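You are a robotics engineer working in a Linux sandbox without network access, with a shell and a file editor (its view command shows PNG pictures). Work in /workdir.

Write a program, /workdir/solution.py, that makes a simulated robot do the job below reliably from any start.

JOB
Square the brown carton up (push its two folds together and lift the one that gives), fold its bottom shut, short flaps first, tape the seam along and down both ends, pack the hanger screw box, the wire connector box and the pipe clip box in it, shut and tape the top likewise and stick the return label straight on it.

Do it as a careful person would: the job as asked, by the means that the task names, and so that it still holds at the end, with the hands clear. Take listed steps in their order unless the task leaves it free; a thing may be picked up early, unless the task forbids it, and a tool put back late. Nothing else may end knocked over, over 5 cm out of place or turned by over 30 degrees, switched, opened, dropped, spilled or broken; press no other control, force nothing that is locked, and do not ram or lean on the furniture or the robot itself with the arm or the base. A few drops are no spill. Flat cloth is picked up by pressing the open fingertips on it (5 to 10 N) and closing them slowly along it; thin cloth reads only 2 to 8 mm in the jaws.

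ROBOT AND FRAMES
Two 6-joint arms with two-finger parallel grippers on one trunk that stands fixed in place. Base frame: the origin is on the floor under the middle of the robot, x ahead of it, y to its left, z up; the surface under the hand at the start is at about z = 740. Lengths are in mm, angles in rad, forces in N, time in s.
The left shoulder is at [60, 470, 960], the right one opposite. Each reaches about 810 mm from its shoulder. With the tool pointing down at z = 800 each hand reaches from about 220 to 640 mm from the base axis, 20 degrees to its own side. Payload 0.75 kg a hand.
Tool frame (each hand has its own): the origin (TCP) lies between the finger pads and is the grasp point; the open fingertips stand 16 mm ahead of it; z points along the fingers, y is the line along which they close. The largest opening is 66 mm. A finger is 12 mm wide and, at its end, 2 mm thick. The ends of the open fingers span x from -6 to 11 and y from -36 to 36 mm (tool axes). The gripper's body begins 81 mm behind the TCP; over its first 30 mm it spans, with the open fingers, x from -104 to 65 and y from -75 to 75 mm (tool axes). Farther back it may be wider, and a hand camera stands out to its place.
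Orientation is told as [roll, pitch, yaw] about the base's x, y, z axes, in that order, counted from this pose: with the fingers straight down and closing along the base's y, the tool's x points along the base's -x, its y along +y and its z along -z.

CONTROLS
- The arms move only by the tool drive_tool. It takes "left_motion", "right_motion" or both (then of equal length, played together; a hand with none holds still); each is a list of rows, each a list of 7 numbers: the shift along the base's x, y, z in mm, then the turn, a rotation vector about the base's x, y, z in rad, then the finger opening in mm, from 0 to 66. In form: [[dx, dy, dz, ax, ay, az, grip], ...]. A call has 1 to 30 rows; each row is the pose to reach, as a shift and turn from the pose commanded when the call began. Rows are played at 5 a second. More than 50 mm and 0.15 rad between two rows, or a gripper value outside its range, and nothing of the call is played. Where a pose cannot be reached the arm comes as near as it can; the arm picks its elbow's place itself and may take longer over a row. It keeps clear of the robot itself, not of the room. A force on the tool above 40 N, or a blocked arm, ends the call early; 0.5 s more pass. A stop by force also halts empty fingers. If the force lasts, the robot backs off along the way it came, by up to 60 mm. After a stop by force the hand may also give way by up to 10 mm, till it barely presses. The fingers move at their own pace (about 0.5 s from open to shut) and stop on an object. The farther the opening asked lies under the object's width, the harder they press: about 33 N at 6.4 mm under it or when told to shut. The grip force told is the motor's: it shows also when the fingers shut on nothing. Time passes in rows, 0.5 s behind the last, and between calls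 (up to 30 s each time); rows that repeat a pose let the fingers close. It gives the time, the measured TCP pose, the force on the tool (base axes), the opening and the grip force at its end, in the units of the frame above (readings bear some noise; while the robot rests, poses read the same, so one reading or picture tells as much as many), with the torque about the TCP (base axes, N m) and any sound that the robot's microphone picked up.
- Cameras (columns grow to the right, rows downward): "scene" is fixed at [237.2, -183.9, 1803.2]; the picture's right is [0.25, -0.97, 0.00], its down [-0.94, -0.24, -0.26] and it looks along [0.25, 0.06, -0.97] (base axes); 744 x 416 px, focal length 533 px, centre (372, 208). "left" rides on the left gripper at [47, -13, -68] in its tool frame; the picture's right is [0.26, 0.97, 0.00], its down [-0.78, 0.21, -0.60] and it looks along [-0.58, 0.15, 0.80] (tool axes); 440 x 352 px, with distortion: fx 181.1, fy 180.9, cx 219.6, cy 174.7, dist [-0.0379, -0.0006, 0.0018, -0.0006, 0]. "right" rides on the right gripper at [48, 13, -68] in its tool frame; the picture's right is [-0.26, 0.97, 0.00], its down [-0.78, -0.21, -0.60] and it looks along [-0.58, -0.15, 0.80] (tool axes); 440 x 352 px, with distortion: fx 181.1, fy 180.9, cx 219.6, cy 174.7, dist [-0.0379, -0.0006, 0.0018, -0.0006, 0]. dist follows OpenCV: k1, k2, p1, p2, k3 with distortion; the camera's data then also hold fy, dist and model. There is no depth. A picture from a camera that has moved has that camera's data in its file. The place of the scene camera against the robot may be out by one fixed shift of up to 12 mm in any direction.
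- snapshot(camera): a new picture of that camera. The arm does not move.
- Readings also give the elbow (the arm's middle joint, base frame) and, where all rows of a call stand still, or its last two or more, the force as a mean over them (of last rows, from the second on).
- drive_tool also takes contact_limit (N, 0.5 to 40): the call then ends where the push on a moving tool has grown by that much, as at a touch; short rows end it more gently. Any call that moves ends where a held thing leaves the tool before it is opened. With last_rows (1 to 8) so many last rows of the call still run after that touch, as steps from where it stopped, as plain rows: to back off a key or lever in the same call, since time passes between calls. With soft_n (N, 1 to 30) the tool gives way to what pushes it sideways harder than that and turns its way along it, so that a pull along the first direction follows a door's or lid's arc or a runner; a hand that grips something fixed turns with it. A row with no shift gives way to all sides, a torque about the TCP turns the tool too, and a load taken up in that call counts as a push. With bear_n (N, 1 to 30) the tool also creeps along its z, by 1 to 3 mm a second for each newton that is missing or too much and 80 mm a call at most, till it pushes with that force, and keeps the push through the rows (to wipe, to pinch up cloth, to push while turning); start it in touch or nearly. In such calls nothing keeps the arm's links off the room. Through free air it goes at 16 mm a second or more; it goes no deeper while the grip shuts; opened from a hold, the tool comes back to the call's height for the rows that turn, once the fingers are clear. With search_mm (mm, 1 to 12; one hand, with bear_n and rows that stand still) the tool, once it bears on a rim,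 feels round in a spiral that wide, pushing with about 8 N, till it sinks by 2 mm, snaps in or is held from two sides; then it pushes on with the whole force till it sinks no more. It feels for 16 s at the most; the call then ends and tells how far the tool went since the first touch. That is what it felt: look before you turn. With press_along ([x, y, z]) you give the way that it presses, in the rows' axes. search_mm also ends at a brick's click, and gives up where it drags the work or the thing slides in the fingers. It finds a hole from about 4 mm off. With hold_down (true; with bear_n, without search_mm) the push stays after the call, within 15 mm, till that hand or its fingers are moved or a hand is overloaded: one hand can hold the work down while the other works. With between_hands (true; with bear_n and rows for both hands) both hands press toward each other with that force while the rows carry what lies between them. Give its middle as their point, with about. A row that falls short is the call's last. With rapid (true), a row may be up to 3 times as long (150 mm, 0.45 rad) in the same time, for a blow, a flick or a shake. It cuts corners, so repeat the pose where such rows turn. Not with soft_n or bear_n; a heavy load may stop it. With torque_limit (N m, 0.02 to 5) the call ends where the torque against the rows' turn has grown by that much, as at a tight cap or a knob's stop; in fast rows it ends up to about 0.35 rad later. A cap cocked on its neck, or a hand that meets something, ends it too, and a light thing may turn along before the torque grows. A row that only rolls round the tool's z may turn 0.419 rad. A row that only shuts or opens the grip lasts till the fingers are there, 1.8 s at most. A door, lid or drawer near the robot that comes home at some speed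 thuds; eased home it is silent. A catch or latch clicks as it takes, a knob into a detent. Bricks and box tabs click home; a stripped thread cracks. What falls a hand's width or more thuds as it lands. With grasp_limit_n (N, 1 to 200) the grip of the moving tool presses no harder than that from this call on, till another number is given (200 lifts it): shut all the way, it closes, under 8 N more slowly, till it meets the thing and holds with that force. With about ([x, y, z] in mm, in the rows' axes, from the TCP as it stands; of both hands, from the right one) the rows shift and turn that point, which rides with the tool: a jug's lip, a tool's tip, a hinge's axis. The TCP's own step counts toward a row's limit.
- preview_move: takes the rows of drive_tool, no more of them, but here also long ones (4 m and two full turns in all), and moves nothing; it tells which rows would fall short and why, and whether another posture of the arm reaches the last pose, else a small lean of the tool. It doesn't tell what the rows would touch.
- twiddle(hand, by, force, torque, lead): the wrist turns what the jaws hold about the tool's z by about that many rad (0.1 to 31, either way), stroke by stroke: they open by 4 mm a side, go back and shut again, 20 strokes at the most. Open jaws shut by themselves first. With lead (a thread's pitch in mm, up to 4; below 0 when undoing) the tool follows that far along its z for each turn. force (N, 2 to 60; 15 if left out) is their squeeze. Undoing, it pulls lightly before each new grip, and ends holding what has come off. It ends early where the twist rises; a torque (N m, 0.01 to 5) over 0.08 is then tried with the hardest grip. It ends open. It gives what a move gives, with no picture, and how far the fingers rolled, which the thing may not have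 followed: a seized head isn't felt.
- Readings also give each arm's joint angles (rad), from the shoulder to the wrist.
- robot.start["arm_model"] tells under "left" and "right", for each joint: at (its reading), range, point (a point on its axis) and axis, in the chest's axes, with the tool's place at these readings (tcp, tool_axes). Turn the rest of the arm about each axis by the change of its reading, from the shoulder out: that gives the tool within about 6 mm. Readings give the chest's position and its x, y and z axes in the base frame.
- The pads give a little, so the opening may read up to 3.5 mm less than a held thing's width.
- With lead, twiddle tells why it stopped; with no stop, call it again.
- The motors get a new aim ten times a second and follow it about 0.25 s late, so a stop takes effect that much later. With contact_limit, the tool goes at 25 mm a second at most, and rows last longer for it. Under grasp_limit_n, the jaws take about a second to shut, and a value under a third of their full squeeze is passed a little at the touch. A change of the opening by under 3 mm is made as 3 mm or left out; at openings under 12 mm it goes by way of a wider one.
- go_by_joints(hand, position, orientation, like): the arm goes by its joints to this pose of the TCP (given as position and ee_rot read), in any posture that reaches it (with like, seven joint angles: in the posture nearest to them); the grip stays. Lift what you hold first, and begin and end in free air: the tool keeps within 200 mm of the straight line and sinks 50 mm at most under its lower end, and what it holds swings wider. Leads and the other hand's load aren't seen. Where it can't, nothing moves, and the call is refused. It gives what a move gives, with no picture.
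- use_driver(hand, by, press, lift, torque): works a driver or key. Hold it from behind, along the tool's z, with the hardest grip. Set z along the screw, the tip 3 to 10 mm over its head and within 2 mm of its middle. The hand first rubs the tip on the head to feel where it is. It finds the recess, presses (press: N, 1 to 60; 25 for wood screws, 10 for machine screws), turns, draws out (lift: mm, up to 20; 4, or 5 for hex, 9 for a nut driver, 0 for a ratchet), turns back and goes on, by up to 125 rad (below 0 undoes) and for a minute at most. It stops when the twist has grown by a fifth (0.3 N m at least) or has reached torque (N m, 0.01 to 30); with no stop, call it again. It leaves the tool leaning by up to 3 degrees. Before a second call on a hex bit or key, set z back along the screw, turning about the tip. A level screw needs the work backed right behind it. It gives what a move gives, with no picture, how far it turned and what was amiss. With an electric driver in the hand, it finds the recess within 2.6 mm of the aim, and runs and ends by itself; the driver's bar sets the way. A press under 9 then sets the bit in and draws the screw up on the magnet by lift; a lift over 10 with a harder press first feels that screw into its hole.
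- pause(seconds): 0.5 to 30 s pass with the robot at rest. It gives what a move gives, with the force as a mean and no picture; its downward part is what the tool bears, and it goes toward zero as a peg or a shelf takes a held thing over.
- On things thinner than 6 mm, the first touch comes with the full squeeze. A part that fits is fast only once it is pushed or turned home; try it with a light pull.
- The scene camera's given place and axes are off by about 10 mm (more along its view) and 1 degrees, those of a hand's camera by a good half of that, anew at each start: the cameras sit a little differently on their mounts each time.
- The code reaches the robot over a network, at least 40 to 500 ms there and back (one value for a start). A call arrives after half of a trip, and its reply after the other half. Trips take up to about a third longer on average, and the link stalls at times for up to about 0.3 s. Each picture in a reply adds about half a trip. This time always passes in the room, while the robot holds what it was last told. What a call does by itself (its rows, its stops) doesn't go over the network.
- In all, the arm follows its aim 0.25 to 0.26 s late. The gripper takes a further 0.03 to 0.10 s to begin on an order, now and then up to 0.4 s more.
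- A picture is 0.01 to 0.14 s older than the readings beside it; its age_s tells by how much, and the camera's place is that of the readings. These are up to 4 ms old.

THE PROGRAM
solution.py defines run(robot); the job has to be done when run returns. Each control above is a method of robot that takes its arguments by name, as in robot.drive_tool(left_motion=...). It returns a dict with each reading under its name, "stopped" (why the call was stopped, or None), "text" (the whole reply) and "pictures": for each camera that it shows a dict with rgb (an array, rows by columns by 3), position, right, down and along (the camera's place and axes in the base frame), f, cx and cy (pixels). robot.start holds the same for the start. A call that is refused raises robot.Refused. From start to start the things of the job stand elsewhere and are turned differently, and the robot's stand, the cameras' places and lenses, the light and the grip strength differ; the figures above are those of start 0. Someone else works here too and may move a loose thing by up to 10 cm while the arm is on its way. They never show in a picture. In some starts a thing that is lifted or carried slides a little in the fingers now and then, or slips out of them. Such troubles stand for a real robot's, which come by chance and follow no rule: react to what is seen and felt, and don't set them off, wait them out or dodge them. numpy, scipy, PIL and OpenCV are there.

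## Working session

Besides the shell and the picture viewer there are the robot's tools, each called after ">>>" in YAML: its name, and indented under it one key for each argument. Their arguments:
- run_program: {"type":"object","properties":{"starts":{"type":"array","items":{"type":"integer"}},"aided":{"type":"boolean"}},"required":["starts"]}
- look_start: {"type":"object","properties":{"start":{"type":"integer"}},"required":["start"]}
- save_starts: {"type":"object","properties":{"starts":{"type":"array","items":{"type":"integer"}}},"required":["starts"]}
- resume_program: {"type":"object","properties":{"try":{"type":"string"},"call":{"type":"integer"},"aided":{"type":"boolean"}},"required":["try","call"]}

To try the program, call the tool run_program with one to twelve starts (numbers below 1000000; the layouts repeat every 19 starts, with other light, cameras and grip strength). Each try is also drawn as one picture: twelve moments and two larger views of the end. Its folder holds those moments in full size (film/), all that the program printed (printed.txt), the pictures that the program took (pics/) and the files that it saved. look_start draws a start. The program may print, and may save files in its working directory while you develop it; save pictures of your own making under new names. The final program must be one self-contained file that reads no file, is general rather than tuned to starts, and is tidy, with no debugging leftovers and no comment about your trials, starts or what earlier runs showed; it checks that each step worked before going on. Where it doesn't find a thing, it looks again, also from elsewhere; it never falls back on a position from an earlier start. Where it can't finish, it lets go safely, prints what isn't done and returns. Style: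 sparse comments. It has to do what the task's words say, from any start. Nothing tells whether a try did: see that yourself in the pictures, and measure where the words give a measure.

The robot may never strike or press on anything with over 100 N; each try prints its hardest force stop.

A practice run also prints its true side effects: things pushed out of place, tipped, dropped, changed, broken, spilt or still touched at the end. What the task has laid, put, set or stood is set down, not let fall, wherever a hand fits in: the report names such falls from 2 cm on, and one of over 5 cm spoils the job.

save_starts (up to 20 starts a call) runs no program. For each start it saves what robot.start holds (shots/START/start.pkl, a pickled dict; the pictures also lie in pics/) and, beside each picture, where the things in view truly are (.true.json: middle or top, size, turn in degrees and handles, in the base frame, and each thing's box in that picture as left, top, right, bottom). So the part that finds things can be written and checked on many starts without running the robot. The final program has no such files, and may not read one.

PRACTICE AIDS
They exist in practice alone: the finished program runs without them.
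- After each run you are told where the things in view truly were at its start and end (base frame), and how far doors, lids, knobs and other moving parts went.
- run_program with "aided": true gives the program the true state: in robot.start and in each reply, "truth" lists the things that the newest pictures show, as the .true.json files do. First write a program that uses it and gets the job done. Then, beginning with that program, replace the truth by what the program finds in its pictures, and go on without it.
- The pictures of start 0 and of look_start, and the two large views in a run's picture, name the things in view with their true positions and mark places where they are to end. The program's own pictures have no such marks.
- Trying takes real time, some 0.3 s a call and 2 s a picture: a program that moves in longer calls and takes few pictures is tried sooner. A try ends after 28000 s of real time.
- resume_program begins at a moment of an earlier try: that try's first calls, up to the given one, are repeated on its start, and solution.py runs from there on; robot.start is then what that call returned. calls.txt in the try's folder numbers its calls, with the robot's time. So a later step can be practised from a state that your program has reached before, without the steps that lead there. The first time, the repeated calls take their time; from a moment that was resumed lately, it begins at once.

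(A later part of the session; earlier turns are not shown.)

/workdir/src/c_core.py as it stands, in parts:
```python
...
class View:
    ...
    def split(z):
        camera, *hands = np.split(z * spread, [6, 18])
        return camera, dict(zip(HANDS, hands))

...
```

```bash
cd /workdir && cat > slides.py <<'E'
import sys,glob,re
for run in sorted(sum((glob.glob(f'/workdir/runs/{r}_start*') for r in sys.argv[1:]),[])):
    L=[l for l in open(run+'/log.txt').read().split('\n') if not l.startswith('#')]; step=''
    for i,l in enumerate(L):
        if l.startswith('== ') and l[3].isdigit(): step=l[3]
        if l.startswith('SLIDE'):
            j=i-1; mids=[]
            while not L[j].startswith('span'):
                m=re.match(r'\s+standing \((\S+),(\S+),\d+\) (\S+)',L[j])
                if m: mids.insert(0,f'({m[1]},{m[2]},{m[3]})')
                j-=1
            m=next((re.match(r'\s+standing \((\S+),(\S+),\d+\) (\S+)',x) for x in L[i+1:i+3] if 'standing' in x),None)
            print(run.split('/')[-1],step,re.sub(r',\d\d\d\)',')',l[11:]),*mids,'=>',m and f'({m[1]},{m[2]},{m[3]})',L[j-1][5:].replace("'left': ",'').replace("'right': ",''))
E
python3 slides.py 134 135
```

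```text
134_start76 9 (403,10) 93 to (405,170) 90 (427,173,93) (417,172,94) => (415,168,95) {(0, False), (0, False)}
134_start78 9 (385,27) 94 to (350,-60) 90 (395,-60,86) (396,-63,85) => (402,-61,82) {(0, True), (0, True)}
134_start78 9 (402,-61) 82 to (350,-60) 90 (397,-57,85) (396,-62,86) => (403,-60,91) {(0, True), (0, True)}
134_start78 9 (403,-60) 91 to (350,-60) 90 (411,-58,85) => (412,-58,86) {(0, True), (0, True)}
134_start79 9 (400,22) 91 to (400,150) 90 (416,154,93) (410,152,94) => (406,148,93) {(0, False), (0, False)}
134_start80 9 (402,10) 90 to (390,170) 90 (427,172,93) (411,174,93) => (425,171,96) {(0, True), (0, False)}
134_start80 9 (425,171) 96 to (390,170) 90 (432,169,94) (425,164,98) => (426,161,99) {(0, True), (0, False)}
134_start80 9 (426,161) 99 to (390,170) 90 (434,164,95) (428,167,99) => (446,158,99) {(0, True), (0, True)}
134_start81 2 (417,-32) 95 to (425,-40) 90 (428,-40,91) => (433,-40,91) {(0, False), (0, False)}
134_start81 9 (416,27) 94 to (420,-150) 90 (441,-153,83) (434,-152,84) => (433,-148,85) {(0, False), (0, False)}
134_start83 9 (362,-22) 93 to (360,100) 90 (386,102,90) (373,102,90) => (353,97,89) {(0, True), (0, False)}
134_start86 2 (352,-50) 85 to (385,-60) 90 (391,-59,89) => (390,-58,90) {(0, False), (180, False)}
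134_start86 8 (404,-1) 89 to (385,0) 90 (402,1,89) (392,1,90) => (392,2,89) {(0, False), (0, False)}
134_start87 9 (425,23) 92 to (430,-100) 90 (449,-100,86) (439,-100,86) => (441,-99,88) {(0, False), (0, False)}
135_start88 9 (386,13) 92 to (370,210) 90 (410,214,93) (402,212,94) => (407,216,96) {(0, True), (0, False)}
135_start88 9 (407,216) 96 to (370,210) 90 (410,210,95) (404,206,99) => (403,207,99) {(0, True), (0, True)}
135_start88 9 (403,207) 99 to (370,210) 90 (411,207,97) (405,205,101) => (420,195,102) {(0, True), (0, True)}
135_start89 9 (412,33) 93 to (370,190) 90 (407,197,92) (394,194,93) => (401,200,95) {(0, True), (0, False)}
135_start89 9 (401,200) 95 to (370,190) 90 (417,192,93) (415,185,97) => (428,184,99) {(0, True), (0, False)}
135_start89 9 (428,184) 99 to (370,190) 90 (467,197,102) => (472,197,103) {(0, True), (0, False)}
135_start90 4 (326,-38) 96 to (330,-40) 95 (324,-36,94) => (324,-36,94) {(0, True), (0, True)}
135_start90 8 (336,-31) 94 to (330,-40) 95 (341,-40,93) (341,-41,92) => (340,-42,95) {(0, True), (0, True)}
135_start90 9 (340,-43) 95 to (330,160) 90 (360,161,89) (355,162,91) => (360,157,92) {(0, True), (0, False)}
135_start90 9 (360,157) 92 to (330,160) 90 (360,156,91) (360,159,91) => (359,159,92) {(0, True), (0, True)}
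135_start91 5 (414,-3) 90 to (390,0) 90 (404,0,89) (397,0,89) => (400,-0,89) {(0, True), (0, False)}
135_start91 9 (400,12) 90 to (380,-190) 90 (418,-196,87) (403,-196,85) => (412,-188,82) {(0, False), (0, True)}
135_start91 9 (412,-188) 82 to (380,-190) 90 (437,-195,82) (428,-185,82) => (434,-182,75) {(0, False), (0, True)}
135_start91 9 (434,-182) 75 to (380,-190) 90 (468,-193,76) (463,-189,78) => (467,-188,75) {(0, False), (0, True)}
135_start91 9 (466,-189) 75 to (450,-180) 80 (481,-180,76) (478,-179,78) => (478,-176,75) {(0, False), (0, True)}
135_start92 9 (354,-7) 97 to (350,-240) 90 (372,-238,86) (371,-241,85) => (370,-241,84) {(0, True), (0, True)}
135_start93 2 (351,-58) 94 to (390,-60) 90 (389,-62,91) => (392,-59,91) {(180, False), (180, False)}
135_start93 5 (454,177) 86 to (390,0) 90 (449,3,90) => (447,-0,85) {(0, True), (0, True)}
135_start93 6 (446,-1) 85 to (390,0) 90 (403,3,92) (391,-0,90) => (386,-3,89) {(0, False), (0, False)}
135_start94 2 (428,2) 92 to (425,-40) 90 (433,-38,89) => (431,-38,87) {(0, False), (0, False)}
135_start94 9 (425,14) 92 to (425,-150) 90 (447,-151,85) (434,-151,86) => (429,-147,88) {(0, False), (0, False)}
135_start95 9 (397,13) 91 to (395,170) 90 (414,174,95) (406,172,96) => (397,164,90) {(0, False), (0, False)}
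135_start98 8 (418,-1) 87 to (390,0) 90 (412,-1,90) (399,-0,90) => (393,1,89) {(0, False), (0, False)}
135_start99 9 (399,5) 91 to (390,170) 90 (424,174,92) (408,173,93) => (405,175,94) {(0, True), (0, False)}
```

```bash
cd /workdir && sed -n '/^== 2/,$p' runs/135_start96/log.txt | grep -v '^#' | grep -v '^   ((\|^     ' | cut -c1-140 | sed -n '8,200p' | grep -v 'held share\|^off'
```

```text
    flap down 5.7
    straddle 12.5
  standing (396,-60,875) 88 moved (7,-3) err (-5,-1,-0) l89/92 r97/94 f*90/90 b*92/90 [88.0]
== tape @call 231 pics 42 clock 408 real 606 cpu 52
   share 0.76 [ 457.8 -578.6    1.2]
  standing (397,-61,875) 88 moved (1,-1) err (-5,-2,-1) l89/92 r97/94 f90/90 b92/90 [88.1]
== strip1 @call 244 pics 46 clock 429 real 646 cpu 54
== pass1 @call 269 pics 48 clock 470 real 719 cpu 55
   short 0
== strip2 @call 291 pics 53 clock 502 real 764 cpu 56
  standing (385,-27,875) 86 moved (-12,34) err (-3,-0,0) l89/92 r97/94 f*90/90 b*96/90 [88.1]
== pass2 @call 319 pics 56 clock 550 real 847 cpu 58
   short -0.6
== back @call 340 pics 60 clock 582 real 886 cpu 59
   share 0.76 [ 459.  -582.7    2.7]
   gun off by [ 0.7 -1.7  0. ] 1.5
== check @call 355 pics 63 clock 608 real 918 cpu 60
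  standing (386,-27,875) 86 moved (1,0) err ? l89 r97 f90 b96 [88.1]
   tape 1 [33 34 34 38 38 39 40 40 40 40 41 39 32 24 16 13]
   tape 1 [40 39 38 37 37 36 34 32 29 27 24 19 12 11 11 12]
   tape -1 [33 29 27 25 22 17 14 11  8  5  6  8  0  0  0  0]
   tape -1 [60 59 59 59 57 56 59 57 59 58 56 60  2  2  3  4]
Trouble: some of the seam is bare.

  standing (386,-27,875) 86 moved (0,0) err ? l89 r97 f*91 b*90 [88.1]
excess 33.5 (395,-60,875) 90
  standing (385,-26,875) 86 moved (-1,1) err ? l89 r97 f91 b90 [88.1]
   tape 1 [33 34 36 37 40 38 41 39 41 40 40 40 26 17 17 11]
   tape 1 [40 39 39 39 37 36 34 33 31 28 25 21 12 11 12 11]
   tape -1 [33 29 26 24 22 18 15 12  7  5  6  9  0  0  0  0]
   tape -1 [59 60 58 58 58 60 59 60 58 58 57 59  2  2  2  3]
== tape @call 378 pics 72 clock 643 real 955 cpu 64
   share 0.75 [ 459.2 -582.4    2.7]
  standing (386,-31,875) 86 moved (1,-5) err (-4,-2,1) l89/93 r97/94 f91/90 b90/90 [88.1]
== strip1 @call 391 pics 76 clock 664 real 989 cpu 66
== pass1 @call 416 pics 78 clock 706 real 1056 cpu 67
== back @call 419 pics 78 clock 712 real 1064 cpu 67
   share 0.74 [ 469.3 -574.2    3.1]
   gun off by [10.8  7.6  0. ] 2.0
== check @call 434 pics 81 clock 738 real 1097 cpu 68
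  standing (390,-23,875) 87 moved (4,8) err ? l89 r97 f91 b90 [88.1]
   tape 1 [32 34 36 38 39 39 40 40 41 40 41 39 25 15 10  6]
   tape 1 [40 39 39 39 38 36 35 33 31 28 25 19 12 12 11 12]
   tape -1 [32 31 28 26 23 21 16 14  9  4  6  7  0  0  0  0]
   tape -1 [59 59 58 59 60 59 60 58 58 58 56 59  4  1  3 30]
Trouble: some of the seam is bare.

  standing (390,-25,875) 87 moved (-0,-2) err ? l89 r97 f*88 b*88 [88.1]
excess 13.4 (395,-60,875) 90
  standing (391,-24,875) 88 moved (0,1) err ? l89 r97 f88 b88 [88.1]
   tape 1 [32 35 36 38 39 39 40 39 39 41 41 39 33 18 11 10]
   tape 1 [41 40 40 40 40 39 37 36 33 30 27 22 13 11 11 13]
   tape -1 [32 31 27 27 22 19 18 14  9  5  5  7  0  0  0  0]
   tape -1 [59 59 58 58 58 58 57 56 56 56 57 59  2  1  3 32]
== tape @call 457 pics 90 clock 773 real 1136 cpu 72
   share 0.75 [ 470.1 -574.8    3.4]
Trouble: the tape gun slipped from the fingers.

  standing (390,-19,875) 89 moved (-0,5) err ? l89 r97 f*48 b*92 [88.1]
excess 8.2 (395,-60,875) 90
    flap down 6.5
    straddle 18.5
  standing (390,-22,875) 89 moved (-0,-3) err (-5,-1,-0) l89/92 r97/94 f*48/90 b*90/90 [88.1]
Trouble: a long flap stands up.

  standing (390,-14,875) 89 moved (-0,8) err ? l89 r97 f*47 b*90 [88.1]
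excess 9.2 (395,-60,875) 90
    flap down 6.4
    straddle 16.8
  standing (388,-18,875) 89 moved (-2,-4) err (-4,-2,-1) l89/92 r97/94 f*88/90 b*91/90 [88.2]
== tape @call 525 pics 95 clock 887 real 1273 cpu 79
   share 0.76 [ 465.3 -572.9    3.5]
  standing (388,-19,875) 89 moved (-0,-0) err (-4,-3,-1) l89/92 r97/94 f88/90 b91/90 [88.2]
== strip1 @call 539 pics 99 clock 909 real 1308 cpu 81
== pass1 @call 560 pics 101 clock 944 real 1370 cpu 82
   short 0
== strip2 @call 582 pics 106 clock 976 real 1413 cpu 83
  standing (391,-12,875) 89 moved (3,6) err (-4,1,-1) l89/92 r97/94 f*47/90 b*94/90 [88.2]
Trouble: the tape does not hold the flaps.

   short -7.3
== back @call 604 pics 111 clock 1010 real 1464 cpu 85
   share 0.75 [ 466.7 -579.5    2.4]
   gun off by [8.5 1.  0. ] 1.2
  standing (390,-13,875) 89 moved (-0,-0) err ? l89 r97 f*48 b*91 [88.2]
excess 9.9 (395,-60,875) 90
    flap down 6.4
    straddle 15.2
  standing (390,-15,875) 89 moved (-1,-3) err (-3,-1,-0) l89 r97/94 f*47/90 b*89/90 [88.2]
Trouble: a long flap stands up.

GAVE UP
== end @call 649 pics 116 clock 1088 real 1564 cpu 89
```

```bash
cd /workdir; ls; wc -l src/*.py; cat cfg.py; cat aided.py; cat dev.py
```

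```text
__pycache__
aid.py
aided.py
build.py
cfg.py
cfg_pre.py
dev.py
ed.py
fake.py
last.sh
lg.sh
lgs.sh
lib.py
lk.py
maps.py
mont.py
old
pics
resume.txt
rng.sh
runs
shots
slides.py
sm.sh
solution.py
src
src_bak_0700
src_bak_1530
src_bak_1800
src_bak_2100
src_bak_2330
start0
strips.py
t1.py
t2.py
t3.py
t4.py
tape.sh
tbox.py
tbp.py
tcal.py
tcal2.py
tcal3.py
tcarry.py
tdepth.py
tdraw.py
tedge.py
tf.py
tfin.py
tfit.py
tflap.py
tgrip.py
tgun.py
tl.py
tlay.py
tls.py
tmarg.py
tplan.py
tsmall.py
tsnd.py
tsq.py
tt.py
twall.py
twhere.py
v
   301 src/a_base.py
   152 src/b_world.py
   544 src/c_core.py
   165 src/c_eyes.py
  1096 src/d_steps.py
     9 src/e_run.py
  2267 total
exec(open('/workdir/aided.py').read())
def main(s):
    s.watch=1
    s.lay_strip('right')
class Aided(Job):
    """Own perception throughout; the truth, where there is one, is only logged."""
    watch=0
    def snap(s,c): return s.view(c)
    def has(s,n): return n in getattr(s,'seen',())
    def tstand(s):
        T={n:s.truth[n] for n in s.seen}; g=s.carton; cs=[]
        for n,t in T.items():
            if n.endswith('flap') and n.split()[0] in('front','back') and 'axis' in t and abs(t['axis'][2])<.2:
                pv=vec(*t['pivot']); az=wrap(azimuth(t['axis'])-90,180)+90; f=heading(az-90); cs.append((pv-np.sign((pv-g.c)@f)*87*f,az))
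        if not cs: return None,{}
        k=Thing(level(np.mean([c for c,_ in cs],0),g.c[2]),np.mean([a for _,a in cs])); ang={}
        for n in FLAPS:
            m=f"{n} {'bottom' if g.c[2]>850 else 'top'} flap"
            if m in T:
                d=k.local(vec(*T[m]['pivot'])); ang[('left' if d[0]>0 else 'right') if n in('left','right') else ('back' if d[1]>0 else 'front')]=T[m]['now']
        return k,ang
    def shear(s): T=s.truth; return [T[k]['now'] if k!='back wall' else 180-T[k]['now'] for k in ('left wall','right wall','back wall') if s.has(k)][:1]
    def see_standing(s,*free,**kw):
        g=s.carton
        try: super().see_standing(*free,**kw)
        finally:
            k=s.carton; t,ang=s.tstand()
            log('  standing',I(k.c),'%.0f'%k.az,'moved',I((k.c-g.c)[:2]),'err',I([*(k.c-t.c)[:2],k.az-t.az]) if t else '?',' '.join(f"{n[0]}{'*'*(n in free)}{s.flaps[n]:.0f}/{ang.get(n,np.nan):.0f}".replace('/nan','') for n in FLAPS),s.shear())
        return k
    def see_lying(s,wide=True):
        try: super().see_lying(wide)
        finally:
            k=s.carton; t=s.truth['inside'] if s.has('inside') else None
            log('  lying',I(k.c),'%.0f'%k.az,'ang %.0f'%s.wall_angle,s.shear(),'err',I([*(k.c-vec(*t['top'])-45*heading(t['yaw']+90))[:2],wrap(k.az-t['yaw']-180)]) if t else '?')
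        return k
    def survey(s):
        super().survey(); log('  edges',I(s.edges),'carton',I(s.carton.c),'%.0f'%s.carton.az,'label',I(s.label.c),'%.0f'%s.label.az,'gun',I(s.gun.c),'%.0f'%s.gun.az,[I(b.c[:2]) for b in s.boxes.values()])
    def tgun(s,hand):
        t=s.truth['red tape gun']; c=vec(*t['centre']); h=vec(*t['handles'][0]); a=unit(c-h); R=s.pose(hand)[1]
        w=unit(np.cross(a,-SIDE[hand]*R[:,1])); u=turn(w,-10.3)@a; return h,np.stack([u,np.cross(w,u),w],1)
    def gst(s,tag,hand):
        txt=''
        if s.watch and s.truth:
            s.snap('scene'); k=s.tstand()[0]
            if s.has('red tape gun'):
                k=s.tk=k or getattr(s,'tk',s.carton); o,A=s.tgun(hand); txt=f"true {I(k.local(o+A@ROLLER_AT)*(SIDE[hand],1,1))} slope {np.degrees(np.arctan2(-A[2,0],-SIDE[hand]*A[:,0]@k.e)):.0f} carton {I([*s.carton.local(k.c)[:2],k.az-s.carton.az])}"
        log('  ',str((tuple(round(x) for x in tag[0]),tag[1])),'est',I(s.roller(hand)),txt,'g%.0f'%s.opening(hand),*(('holder',I(s.carton.local(s.tip(HANDS[hand=='left']))),I(s.carton.axes@s.force(HANDS[hand=='left'])),'F',I(s.carton.axes@s.force(hand))) if s.watch else ()))
    def gpose(s,hand):
        if not(s.watch and s.truth): return
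        s.snap('right')
        if s.has('red tape gun'):
            o,A=s.tgun(hand); R=s.pose(hand)[1]; log('   gun',hand,'true lean %.0f'%np.degrees(np.arctan2(A[:,0]@R[:,0],A[:,0]@R[:,2])),'off',I((o-s.tip(hand))@A),'held',I(s.held),'g%.0f'%s.opening(hand))
    def lab(s,tag):
        if not(s.watch and s.truth): return
        s.snap('scene'); k=s.tstand()[0] or s.carton
        if s.has('return label'): t=s.truth['return label']; log('  ',tag,I(k.local(vec(*t['centre']))),'yaw',round(wrap(t['yaw']+90-k.az,180)),'tilt',t['tilt'],s.sounds); s.sounds.clear()
def whole(job,first=0,last=99):
    for i,(words,*step) in list(enumerate(job.steps()))[first:last]:
        job.mark(f'{i} {words}')
        if not job.persist(*step): log('GAVE UP'); job.give_up(); return
    log('ALL DONE')
"""Harness: logging, truth, saving and resuming. Not part of the final program."""
import sys, os, glob, pickle, json, time, traceback, types
import numpy as np
np.set_printoptions(precision=1, suppress=True, linewidth=220)
def source(): return '\n\n'.join(open(f).read() for f in sorted(glob.glob('/workdir/src/[a-z]_*.py')))
def load():
    m=types.ModuleType('sol'); sys.modules['sol']=m
    for f in sorted(glob.glob('/workdir/src/[a-z]_*.py')): exec(compile(open(f).read(),f,'exec'),m.__dict__)
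    return m
def key(r): return '%.1f_%.0f_%.0f'%(r['clock'],r['left_position'][0],r['right_position'][0])
def run(robot):
    import cv2; cv2.setNumThreads(1)
    S=load(); cfg={}
    exec(compile(open('/workdir/cfg.py').read(),'cfg','exec'),S.__dict__)
    logf=open('log.txt','a'); t0=time.time()
    def log(*a): print(*[np.round(x,1) if isinstance(x,(float,np.ndarray)) else x for x in a],file=logf,flush=True)
    S.log=log; S.print=log
    I=lambda v:'('+','.join('%.0f'%x for x in v)+')'
    S.I=I
    class Dev(S.Aided if hasattr(S,'Aided') else S.Job):
        n=0; npic=0; verbose=True
        def call(s,control,**a):
            before={h:s.pose(h) for h in S.HANDS}
            t1=time.time(); c1=s.read['clock']; r=super().call(control,**a); s.n+=1; print(control,len(a.get('left_motion',a.get('right_motion',[]))),'bear_n' in a,round(s.read['clock']-c1,2),round(time.time()-t1,2),file=open('times.txt','a'))
            if 'truth' in r and control=='snapshot':
                s.seen=[t['name'].replace('brown carton ','') for t in r['truth']]
                s.truth={**s.truth,**dict(zip(s.seen,r['truth']))}
            if control=='snapshot':
                s.npic+=1; c=a['camera']; who=[f.name for f in traceback.extract_stack() if f.filename.startswith('/workdir/src') or f.filename=='cfg']
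                pic={k:v for k,v in r['pictures'][c].items() if k!='rgb'}
                import cv2; os.makedirs('p',exist_ok=True); cv2.imwrite(f'p/{s.n:04d}_{c}.png',r['pictures'][c]['rgb'][...,::-1])
                v=S.View.of({**pic,'rgb':r['pictures'][c]['rgb']}); v=v if s.camera is None else v.moved(s.camera[:3],s.camera[3:]) if c=='scene' else v.carried(s.reading(c),s.pose(c),s.errors[c][6:])
                pickle.dump(dict(view=(v.eye,v.axes,v.focal,v.centre),carton=hasattr(s,'carton') and (s.carton.c,s.carton.az),flaps=dict(s.flaps),held=getattr(s,'held',None),pic=pic,truth=r.get('truth'),who=who,pose={h:s.pose(h) for h in S.HANDS},jaws=dict(s.jaws),step=s.stepname),open(f'p/{s.n:04d}_{c}.pkl','wb'))
            if control=='drive_tool':
                ex={k:v for k,v in r.items() if k not in ('clock','stopped','text','pictures','truth','chest position','chest axes') and not k.startswith(('left_','right_')) and 'joints allow' not in k and 'stop' not in k}
                txt=''
                for h in S.HANDS:
                    if h+'_motion' in a:
                        want=s.cmd[h][0]+np.array(a[h+'_motion'][-1][:3])
                        txt+=f" {h[0].upper()}{I(s.pose(h)[0])} lag{I(want-s.pose(h)[0])} F{I(s.force(h))} g{s.opening(h):.0f}"
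                opt=''.join(f' {k[:4]}{v}' for k,v in a.items() if k in('bear_n','contact_limit'))
                bad=(' !!'+r['stopped'][:70] if r['stopped'] else '')+(' '+str(ex)[:150] if ex else '')
                print(f'#{s.n}{txt}{opt}{bad}',file=logf,flush=True)
            return r
    if robot.start['clock']>0:
        want=[float(x) for x in key(robot.start).split('_')]
        fs=sorted([f for f in glob.glob('/workdir/runs/*_start%s/st_*.pkl'%open('/workdir/resume.txt').read().strip()) if np.allclose([float(x) for x in f[:-4].split('_')[-3:]],want,atol=np.array([1.5,12,12]))],key=os.path.getmtime)
        if not fs: raise SystemExit('no state '+key(robot.start))
        job=Dev.__new__(Dev); job.__dict__.update(pickle.load(open(fs[-1],'rb'))); job.robot=robot; job.read=robot.start; job.__dict__.setdefault('unsure',set(S.HANDS))
    else:
        job=Dev(robot); job.truth={t['name'].replace('brown carton ',''):t for t in robot.start.get('truth',[])}; job.seen=list(job.truth); job.stepname=''
    def mark(name):
        job.stepname=name
        pickle.dump({k:v for k,v in job.__dict__.items() if k not in('robot','mark','play')},open(f'st_{job.n}_{key(job.read)}.pkl','wb'))
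        log(f'== {name} @call {job.n} pics {job.npic} clock {job.read["clock"]:.0f} real {time.time()-t0:.0f} cpu {time.process_time():.0f}')
    job.mark=mark
    try: S.main(job)
    except Exception: log(traceback.format_exc()[-900:])
    mark('end')
```

```bash
cd /workdir; cat src/d_steps.py | sed -n 1,420p
```

```text
# ---------------------------------------------------------------- the job

LEAN, LEVER = {'left': 11, 'right': 25}, {'left': 199, 'right': 241}
GRIP_DEPTH = 6
PACKING = {'wire connector box': dict(e=-55, slide=0, on=0, tilt=13, ahead=-22),
           'pipe clip box': dict(e=8, slide=34, on=0, tilt=8, ahead=0),
           'hanger screw box': dict(e=-45, slide=0, on=40, tilt=13, ahead=-13)}


class Job(Eyes):
    def __init__(self, robot):
        super().__init__(robot)
        self.load, self.gun_place, self.gun_lost = {}, None, False
        self.label_hold, self.label_laid = None, False
        self.tolerated = self.tapings = 0

    def withdraw(self, **ways):
        """Take hands off the work and out of the picture."""
        self.sync(*ways)
        self.go({h: within_reach(h, self.cmd[h][0] + by, self.cmd[h][1]) for h, by in ways.items()}, step=25)
        self.home(*ways)

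    def persist(self, step, *args):
        """Every step begins with a look, so after a mishap the hands let go and it is done again."""
        for attempt in range(6):
            try:
                if attempt:
                    self.release()
                step(*args)
                return True
            except Exception as trouble:
                print(f'Trouble: {trouble}.')
                log('' if isinstance(trouble, Failed) else __import__('traceback').format_exc()[-700:])
        return False

    def give_up(self):
        """Let go of everything; what cannot be put back in its place is set down where it is."""
        if not self.persist(self.release):
            for hand in self.load:
                self.press(hand, 8, tries=8)
                self.grip(hand, 66)
                self.shift(hand, 100 * Z)

    def holds(self, hand):
        return self.jaws[hand] == 0 and self.opening(hand) > 12

    def check_load(self):
        for hand, thing in self.load.items():
            if not self.holds(hand):
                raise Failed(f'the {thing} slipped from the fingers')

    def release(self):
        """Take the hands off the work, and set down what they carry."""
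        self.sync(*HANDS)
        self.load = {h: thing for h, thing in self.load.items() if self.holds(h)}
        empty = [h for h in HANDS if h not in self.load]
        for h in empty:
            if self.jaws[h] + 1.5 < self.opening(h):
                self.grip(h, min(66, self.opening(h) + 25))
        for h in self.load:
            self.lift(h, 130)
        if empty:
            self.withdraw(**{h: max(0, 1010 - self.tip(h)[2]) * Z - 25 * level(self.pose(h)[1][:, 2], 0) for h in empty})
        for h, thing in list(self.load.items()):
            if thing in BOXES:
                self.put_box(h, thing, self.free_spot(thing, lambda box: self.parking(box) + norm(box.c - SHOULDER[h]) * (h == 'right')))
            else:
                self.put_gun_back()
            self.home(h)

    def obstacles(self, *but):
        return [self.feeder, *gun_parts(self.gun)] + [box for name, box in self.boxes.items() if name not in but]

    # ---- boxes

    def box_grasp(self, hand, name, packing=False, box=None):
        """The most upright reachable grasp across a box that keeps clear of the other things, or the one for packing."""
        box, others, best = box or self.boxes[name], self.obstacles(name), None
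        tilts, leans, ahead = (0, 10, -10, 20, -20, 30, -30, 38, -38), (0, 6, -6, 12, -12), 0
        if packing:
            tilts, leans, ahead = [PACKING[name]['tilt']], [0], PACKING[name]['ahead']
        if packing or self.carton.c[2] == ON_BOTTOM:
            k = self.places['top']
            others.append(Thing(k.at(0, 15), k.az, (LENGTH + 8 + packing, WIDTH + 38 + packing, 190)))
        for half, tilt, lean in itertools.product((0, 180), tilts, leans):
            p = level(box.c + ahead * heading(box.az + half), TABLE + box.size[2] - GRIP_DEPTH)
            R = aim(box.az + half, tilt) @ turn(X, lean)
            if reaches(hand, p, R) and reaches(hand, p + 70 * Z, R):
                gap = hand_gap(p, R, others)
                cost = (abs(tilt) + 3 * abs(lean) + 4 * abs(joints(hand, p, R)[5]) + 8 * max(0, 4 - gap)
                        + max(0, stretch(hand, p, R) - 560))
                if (best is None or cost < best[0]) and gap > (0 if packing else -2):
                    best = cost, (p, R)

    def pick_box(self, hand, name, packing=0):
        """Lift a box; gives the height of the tool over its underside, or None if this hand cannot take it."""
        for _ in range(5):
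            self.jaws[hand] = 66
            grasp = self.box_grasp(hand, name, packing)
            if grasp is None:
                return None
            p, R = grasp
            self.travel({hand: [within_reach(hand, p + 170 * Z, R, 575), (p - 72 * R[:, 2], R)]})
            if not self.see_box(hand, name):
                continue
            grasp = self.box_grasp(hand, name, packing)
            if grasp is None or norm(grasp[0] - p) > 25 or norm(rotvec(grasp[1] @ R.T)) > .5:
                self.shift(hand, 100 * Z)
                continue
            p, R = grasp
            self.go({hand: (p + 28 * Z + self.cmd[hand][0] - self.pose(hand)[0], R)}, step=20)
            self.settle({hand: (p + 28 * Z, R)}, 1.5)
            if self.shift(hand, -28 * Z, step=10, contact_limit=18):
                self.settle({hand: (p, R)}, 4, 1)
                self.grip(hand, 0, 20, 5)
                height = self.pose(hand)[0][2] - TABLE
                if self.opening(hand) > BOXES[name][1] - 9 and self.lift(hand, 80) and self.holds(hand):
                    self.load[hand] = name
                    return height
                if self.holds(hand):
                    self.go({hand: (p, R)}, step=10)
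                self.grip(hand, 66)
            self.lift(hand, 100)

    def put_box(self, hand, name, place):
        size = BOXES[name]
        R = self.cmd[hand][1]
        turns = [turn(Z, wrap(place.az - self.boxes[name].az + half)) @ R for half in (0, 180)]
        p = level(place.c, TABLE + size[2] - GRIP_DEPTH)
        R = min(turns, key=lambda R: 9 * (not reaches(hand, p, R)) + abs(joints(hand, p, R)[5]) + max(0, stretch(hand, p, R) - 555) / 10)
        self.travel({hand: [within_reach(hand, level(self.cmd[hand][0], TABLE + 190), self.cmd[hand][1], 525),
                            within_reach(hand, p + 150 * Z, R, 570)]})
        self.go({hand: [within_reach(hand, p + up * Z, R, 590) for up in (90, 20)]}, step=25)
        self.settle({hand: (p + 14 * Z, R)}, 4, 1)
        self.shift(hand, (p[2] - 2 - self.pose(hand)[0][2]) * Z, step=7)
        self.check_load()
        self.grip(hand, 66)
        del self.load[hand]
        self.shift(hand, 60 * Z)
        self.lift(hand, 60)
        self.boxes[name] = Thing(level(place.c, TABLE), place.az, size)

    def free_spot(self, name, cost, awkward=lambda box: 0):
        """The cheapest place for a box with room for the fingers round it."""
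        edge, left_edge = self.edges
        spots = [Thing((x, y, TABLE), az, BOXES[name]) for x in np.arange(max(edge, 230) + 40, 640, 15)
                 for y in np.arange(left_edge - 42, -150, -15) for az in (0, 90)]
        best = None
        for score, box in sorted(((cost(box), box) for box in spots), key=lambda pair: pair[0]):
            if best and score > best[0]:
                break
            rim = box.outline()
            if rim[:, 0].min() > edge + 12 and rim[:, 1].max() < left_edge - 12:
                fingers = np.array([box.at(e, f) for e in (-25, 25) for f in (-48, 48)])
                score += 4 * max(0, 20 - min(t.distance(np.r_[rim, fingers]).min() for t in self.obstacles(name))) ** 2
                if best is None or score < best[0]:
                    score += awkward(box)
                if best is None or score < best[0]:
                    best = score, box
        return best[1]

    def work_gap(self, box):
        points = outlines([box])
        return min(zone_gaps(k.c[None], k.az, STAGES[stage]['free'], points)[0] for stage, k in self.places.items())

    def parking(self, box):
        lane = zone_gaps(self.places['top'].c[None], self.places['top'].az, [(0, 330, -70, 70, 0)], outlines([box]))[0]
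        far = max(0, norm(box.c[:2] - SHOULDER['left'][:2]) - 550)
        return max(0, 45 - self.work_gap(box)) ** 2 + .3 * norm(box.c[:2] - (470, 330)) + .2 * box.az + np.clip(20 - lane, 0, 60) + 2 * far

    def footprint(self):
        k = self.carton
        return Thing(k.at(-83), k.az, (408, 274, 9)) if k.c[2] < ON_BOTTOM else Thing(k.c, k.az, (LENGTH + 8, WIDTH + 8, 190))

    def shove(self, name):
        """Drag a hemmed-in box by its top to where the fingers fit round it."""
        box, others = self.boxes[name], self.obstacles(name) + [self.footprint()]
        least = min(8, min(t.distance(box.outline()).min() for t in others) - 1)
        ways = sorted(itertools.product(range(30, 160, 20), range(0, 360, 15)), key=lambda way: way[0] * (1 + abs(sin(way[1]))))
        for (distance, az), hand in itertools.product(ways, HANDS):
            way = distance * heading(box.az + az)
            places = [Thing(box.c + t * way, box.az, box.size) for t in (.3, .6, .8, 1)]
            rim = np.concatenate([place.outline() for place in places])
            if min(t.distance(rim).min() for t in others) < least or not self.on_table(places[-1].c - (60, -70, 0)):
                continue
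            poses = [tip_at(box.at(z=box.size[2]), aim(box.az + side, tilt)) for tilt in (0, 15, 30, -15) for side in (90, -90)]
            poses = [(p, R) for p, R in poses if all(reaches(hand, q, R, 580) and hand_gap(q, R, others) > 3 for q in (p, p + way))]
            if poses and all(self.box_grasp(hand, name, box=place) for place in places[2:]):
                break
        else:
            raise Failed(f'the {name} is hemmed in')
        p, R = poses[0]
        self.jaws[hand] = 44
        self.travel({hand: (p + 130 * Z, R)})
        self.land(hand, p + 12 * Z, R)
        self.press(hand, 4)
        for _ in range(2):
            self.shift(hand, level(p + way - self.pose(hand)[0], 0), step=12, bear_n=6, press_along=[0, 0, -1])
        self.withdraw(**{hand: 110 * Z})
        self.see_boxes(name)

    def park(self, name):
        """Stand a box where the left hand can pack it from, to the left of all work on the carton."""
        def handover(box):
            return max(norm(box.c[:2] - SHOULDER[h][:2]) for h in HANDS) + .2 * (90 - box.az) + 9 * max(0, gap - carton.distance(box.outline()).min())

        def awkward(box):
            grasp = self.box_grasp('left', name, 50, box)
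            return .5 * max(0, stretch('left', *grasp) - 560) ** 2 if grasp else 600

        carton = self.footprint()
        gap = 20 + carton.size[2] / 2.5
        if not any(self.box_grasp(h, name) for h in HANDS):
            self.shove(name)
        if not self.pick_box('left', name):
            self.home('left')
            if not self.pick_box('right', name):
                raise Failed(f'the {name} could not be picked up')
            self.put_box('right', name, self.free_spot(name, handover))
            self.home('right')
            if not self.pick_box('left', name):
                raise Failed(f'the {name} could not be picked up')
        self.put_box('left', name, self.free_spot(name, self.parking, awkward))

    def make_room(self):
        """Where the tape gun cramps the flat carton, it is slid aside until it is needed."""
        aside = Thing(self.gun.c - 90 * Y, self.gun.az, GUN)
        now, then = (plan_place(STAGES['square'], [self.feeder, *gun_parts(gun)], self.edges, self.carton)[0] for gun in (self.gun, aside))
        log('room', now, then)
        if now > then + 350 and not self.gun_place:
            self.gun_place = self.gun
            self.slide_gun(aside)
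            self.home('right')

    def clear_table(self):
        self.survey()
        self.make_room()
        self.places = {stage: plan_place(STAGES[stage], self.obstacles(*BOXES), self.edges, self.carton)[1] for stage in STAGES}
        for name in sorted(BOXES, key=lambda name: -self.boxes[name].c[1]):
            if self.work_gap(self.boxes[name]) < 30 or not self.box_grasp('left', name, 40):
                self.park(name)
        self.home('left')

    # ---- squaring

    def drag_flat(self, k, goal, e):
        """Slide the flat carton with the right fingertips at e along it."""
        az = azimuth((k.at(e) + goal.at(e)) / 2 - SHOULDER['right']) + (k.az - goal.az) / 2
        p, R = tip_at(level(k.at(e, 5), TABLE + 8 + WIDTH * sin(self.wall_angle)), aim(az, 12))
        self.jaws['right'] = 66
        self.travel({'right': [(p + 130 * Z, R), (p + 15 * Z, R)]})
        self.expect_lying(k, 25)
        self.press('right', 5)
        for _ in range(3):
            k, tip, (p, R) = self.carton, self.tip('right'), self.cmd['right']
            way, swing = level(goal.at(*k.local(tip)) - tip, 0), goal.az - k.az
            if norm(way) < 6 and abs(swing) < 3:
                break
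            bend = X * way[0] if way[0] < 0 else Y * way[1]
            self.go({'right': [within_reach('right', p + bend, turn(Z, swing / 2) @ R), within_reach('right', p + way, turn(Z, swing) @ R)]},
                    step=18, swing=.06, bear_n=10, press_along=[0, 0, -1])
            self.carton = Thing(level(goal.c + self.tip('right') - tip - way, k.c[2]), goal.az)
            self.see_lying(False)
        log('DRAG', e, I(goal.c), goal.az)
        self.withdraw(right=120 * Z)

    def better_place(self, k, gain):
        """Where the flat carton is easier to open by that much, and the spot to drag it by; drawn aside by one end, it turns about the other."""
        scene = STAGES['square'], self.obstacles(), self.edges, k

        def cost(place):
            return place_costs(*scene, level(place.c, 0)[None], place.az)[0]

        def room(place):
            return zone_gaps(place.c[None], place.az, [(-287, 121, -137, 137, 0)], outlines(self.obstacles()))[0]

        least, goal = plan_place(*scene, turns=k.az + vec(-4, 0, 4))
        plans = [(cost(k), None), (1.2 * least + gain, (goal, -10))]
        least, goal = plan_place(*scene)
        for e, pivot in (95, -196), (-196, 95):
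            place = Thing(k.at(pivot) - pivot * heading(goal.az), goal.az)
            if room(place) > min(8, room(k)) and max(self.edges[0] + 40, ROBOT_FRONT + 130) < place.at(e)[0] < FAR_LIMIT - 130:
                plans.append((1.3 * least + 2 * gain + cost(place) / 1e4, (place, e)))
        log('flat', [round(c) for c, _ in plans])
        return min(plans, key=lambda plan: plan[0])[1]

    def stops(self, k):
        """Poses of the left fingertips against the left fold, and higher up, where the wall can lean over them."""
        def poses(skew, roll):
            return [tip_at(level(k.at(LENGTH / 2 + 19), TABLE + up), aim(k.az + 180 + skew, tilt, roll))
                    for up, tilt in ((0, 45), (45, 66), (150, 45))]

        def awkward(way):
            rolls = [joints('left', *pose)[5] for pose in poses(*way)]
            cost = abs(way[0]) + 200 * (np.ptp(rolls) > 3.2) + 200 * max(0, max(np.abs(rolls)) - 2.6)
            return cost + sum(max(0, 25 - hand_gap(*pose, self.obstacles() + [PLATFORM])) + max(0, stretch('left', *pose) - 570)
                              + 200 * (not reaches('left', *pose, 606)) for pose in poses(*way))

        return poses(*min(itertools.product((0, 12, 24, -12), (-90, 90)), key=awkward))[:2]

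    def expect_lying(self, k, tolerance):
        if norm(self.see_lying(False).c - k.c) > tolerance:
            raise Failed('the carton was moved')

    def lift_fold(self, k, angle, stop, force):
        """Push the folds together and lift the right one until the walls stand upright."""
        flat = angle < 20
        self.jaws.update(left=0, right=66)
        hinge = level(k.at(-LENGTH / 2 + 15 * (not flat)), TABLE + 4)
        goals = {'left': stop,
                 'right': tip_at(level(k.at(-LENGTH / 2 - WIDTH - 22), TABLE), aim(k.az, 42)) if flat
                 else self.on_wall(hinge - 15 * k.e, angle, WIDTH + 15)}
        self.travel({h: [(p + 150 * Z, R), (p + 30 * Z, R)] for h, (p, R) in goals.items()})
        self.settle({h: (p + 15 * Z, R) for h, (p, R) in goals.items()}, 4)
        self.expect_lying(k, 12)
        self.press('left', 6)
        if flat:
            self.press('right', 3)
            start = self.pose('right')
            self.shift('right', 60 * k.e + 5 * Z, step=6, bear_n=1, press_along=[0, 0, -1])
            self.press('right', force, k.e, tries=7)
            for _ in range(3):
                self.shift('right', 20 * Z, step=10, bear_n=force, press_along=list(k.e))
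            tip = self.tip('right')
            angle = np.degrees(np.arcsin(np.clip((tip[2] - TABLE - 4) / (WIDTH + 6), 0, 1)))
            hinge = level(tip + (WIDTH + 6) * cos(angle) * k.e, TABLE + 4)
        else:
            start = self.pose('right')
            self.press('right', 5, cos(angle) * k.e - sin(angle) * Z)
        for a in np.linspace(angle, 92, 6)[1:]:
            radius = norm(k.local(self.tip('right'))[::2] - k.local(hinge)[::2])
            if not 135 < radius < 192:
                self.go({'right': start}, step=12)
                raise Failed('the fold did not give')
            self.go({'right': self.on_wall(hinge, a, np.clip(radius, 155, 180))}, step=12, bear_n=7,
                    press_along=list(cos(a) * k.e - sin(a) * Z))

    def on_wall(self, hinge, angle, radius):
        k = self.carton
        return tip_at(hinge + radius * (sin(angle) * Z - cos(angle) * k.e), aim(k.az, np.interp(angle, (20, 90), (42, 20))))

    def overbend(self, R):
        """Lean the walls far past upright, as the creases spring back: the right fingertips push on until they slide onto the top."""
        k, lag = self.carton, level(self.cmd['left'][0] - self.pose('left')[0], 0)
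        self.wall_angle = 90
        self.go({'left': tip_at(self.tip('left') + lag + 52 * Z, R)}, step=10)
        for gap, height in (222, 166), (194, 159), (160, 159):
            ahead = (self.tip('left') - self.tip('right')) @ k.e - gap
            self.shift('right', np.clip(ahead, 0, 45) * k.e + (TABLE + height - self.tip('right')[2]) * Z, step=7)
            log('    ', k.local(self.tip('right')), k.local(self.tip('left')))
        self.press('right', 8, tries=1, hold_down=True)
        self.withdraw(left=100 * k.e + 110 * Z)
        self.sync('right')
        last = 180 - np.degrees(np.arcsin(np.clip((self.tip('right')[2] - TABLE - 8) / WIDTH, .7, 1)))
        for a, force in ((last + 134) / 2, 13), (134, 10), (118, 3), (102, 1):
            way = (WIDTH + 5) * ((sin(a) - sin(last)) * Z - (cos(a) - cos(last)) * k.e)
            self.shift('right', way * (1 if a > last else (.5, .5, 1)), step=10, bear_n=force, press_along=[0, 0, -1])
            log('    ', last, a, k.local(self.tip('right')))
            if a == 134:
                self.press('right', 12, tries=1)
                self.wait(1)
            last = a
        self.withdraw(right=100 * Z - 25 * k.e)

    def square(self):
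        force = 11
        for attempt in range(8):
            k = self.see_lying()
            if self.wall_angle > 74:
                return
            move = attempt < 5 and self.better_place(k, 80 * (1 + attempt) if self.wall_angle < 20 else 2000)
            if move:
                self.drag_flat(k, *move)
            else:
                low, high = self.stops(k)
                self.lift_fold(k, self.wall_angle, low, force)
                self.overbend(high[1])
                force = min(force + 4, 20)
        raise Failed('the carton would not square up')

    # ---- carrying

    def lifting_spot(self, k):
        """Stretched out, the left arm cannot lift the lying carton: the place to slide it to first."""
        centres = np.array([k.c + d * heading(a) for d in range(0, 140, 10) for a in range(60, 150, 10)])
        zones, points = [(-126, 126, -122, 180, 0), (0, 330, -85, 105, 45)], outlines(self.obstacles())
        gap = np.min([zone_gaps(k.c + t * (centres - k.c), k.az, zones, points) for t in (.5, 1)], 0)
        reach = np.linalg.norm((centres + LENGTH / 2 * k.e - SHOULDER['left'])[:, :2], axis=1)
        cost = (np.maximum(0, reach - 640) + 4 * np.maximum(0, 22 - gap) + .1 * np.linalg.norm(centres - k.c, axis=1)
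                + 2 * np.maximum(0, max(ROBOT_FRONT + 110, self.edges[0] + 13) - centres[:, 0]))
        log('lifting', I(k.c), I(centres[cost.argmin()]), reach[cost.argmin()], gap[cost.argmin()])
        return centres[cost.argmin()]

    def carry(self, hold, goal, roll, place):
        """Take the carton between the fingertips at hold, roll it about its length and stand it at place."""
        top = max(hold.c[2], goal.c[2]) + 95
        spot = self.lifting_spot(hold) if roll == 90 else hold.c
        # Squeezing, the arms give way forward; and the carton comes down well clear of what stands behind its place.
        goal = Thing(goal.c - (11 if roll < 180 else 17) * X, goal.az)
        clear = goal.c - np.clip(45 - zone_gaps(place.c[None], place.az, [FOOT], outlines([self.feeder]))[0], 0, 32) * X
        middle = level((spot + clear) / 2 - 8 * X, top)
        over = [(level(spot, top), hold.az, 0)]
        over += [(middle, (hold.az + goal.az) / 2, t) for t in np.linspace(0, 1, 2 + int(roll // 45))]
        down = [(c, goal.az, 1) for c in (level(clear, top), clear + 34 * Z, goal.c + 24 * Z, goal.c + 18 * Z)]

        def grasp(h, style, c, az, t, gap=0):
            twist, steep = style
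            tilt = np.interp(c[2] if roll else hold.c[2], (811, 823, 845), (72, 76, 90))
            if steep:
                tilt = min(tilt, np.interp(c[2] if roll else 0, (top - 70, top), (58, 90)))
            R = aim(az + 90 + 90 * SIDE[h], tilt, twist - SIDE[h] * roll * t)
            return tip_at(c + SIDE[h] * (LENGTH / 2 + CARD + gap) * heading(az), R)

        def strain(h, style):
            ends = [[(k.c + up * Z, k.az, t, gap) for up, gap in ((150, 60), (30, 60), (0, 30), (0, 0))] for t, k in enumerate((hold, goal))]
            poses = [grasp(h, style, *s) for s in ends[0] + over * (roll > 0) + ends[1][::-1]]
            q = np.array([joints(h, *pose)[5] for pose in poses])
            gap = min(hand_gap(*pose, self.obstacles() + [TOP]) for pose in poses)
            wrist = abs(q).max() + 40 * max(0, abs(q).max() - 2.75) + 4 * abs(np.diff(q)).max() + (not roll) * style[0] / 70
```

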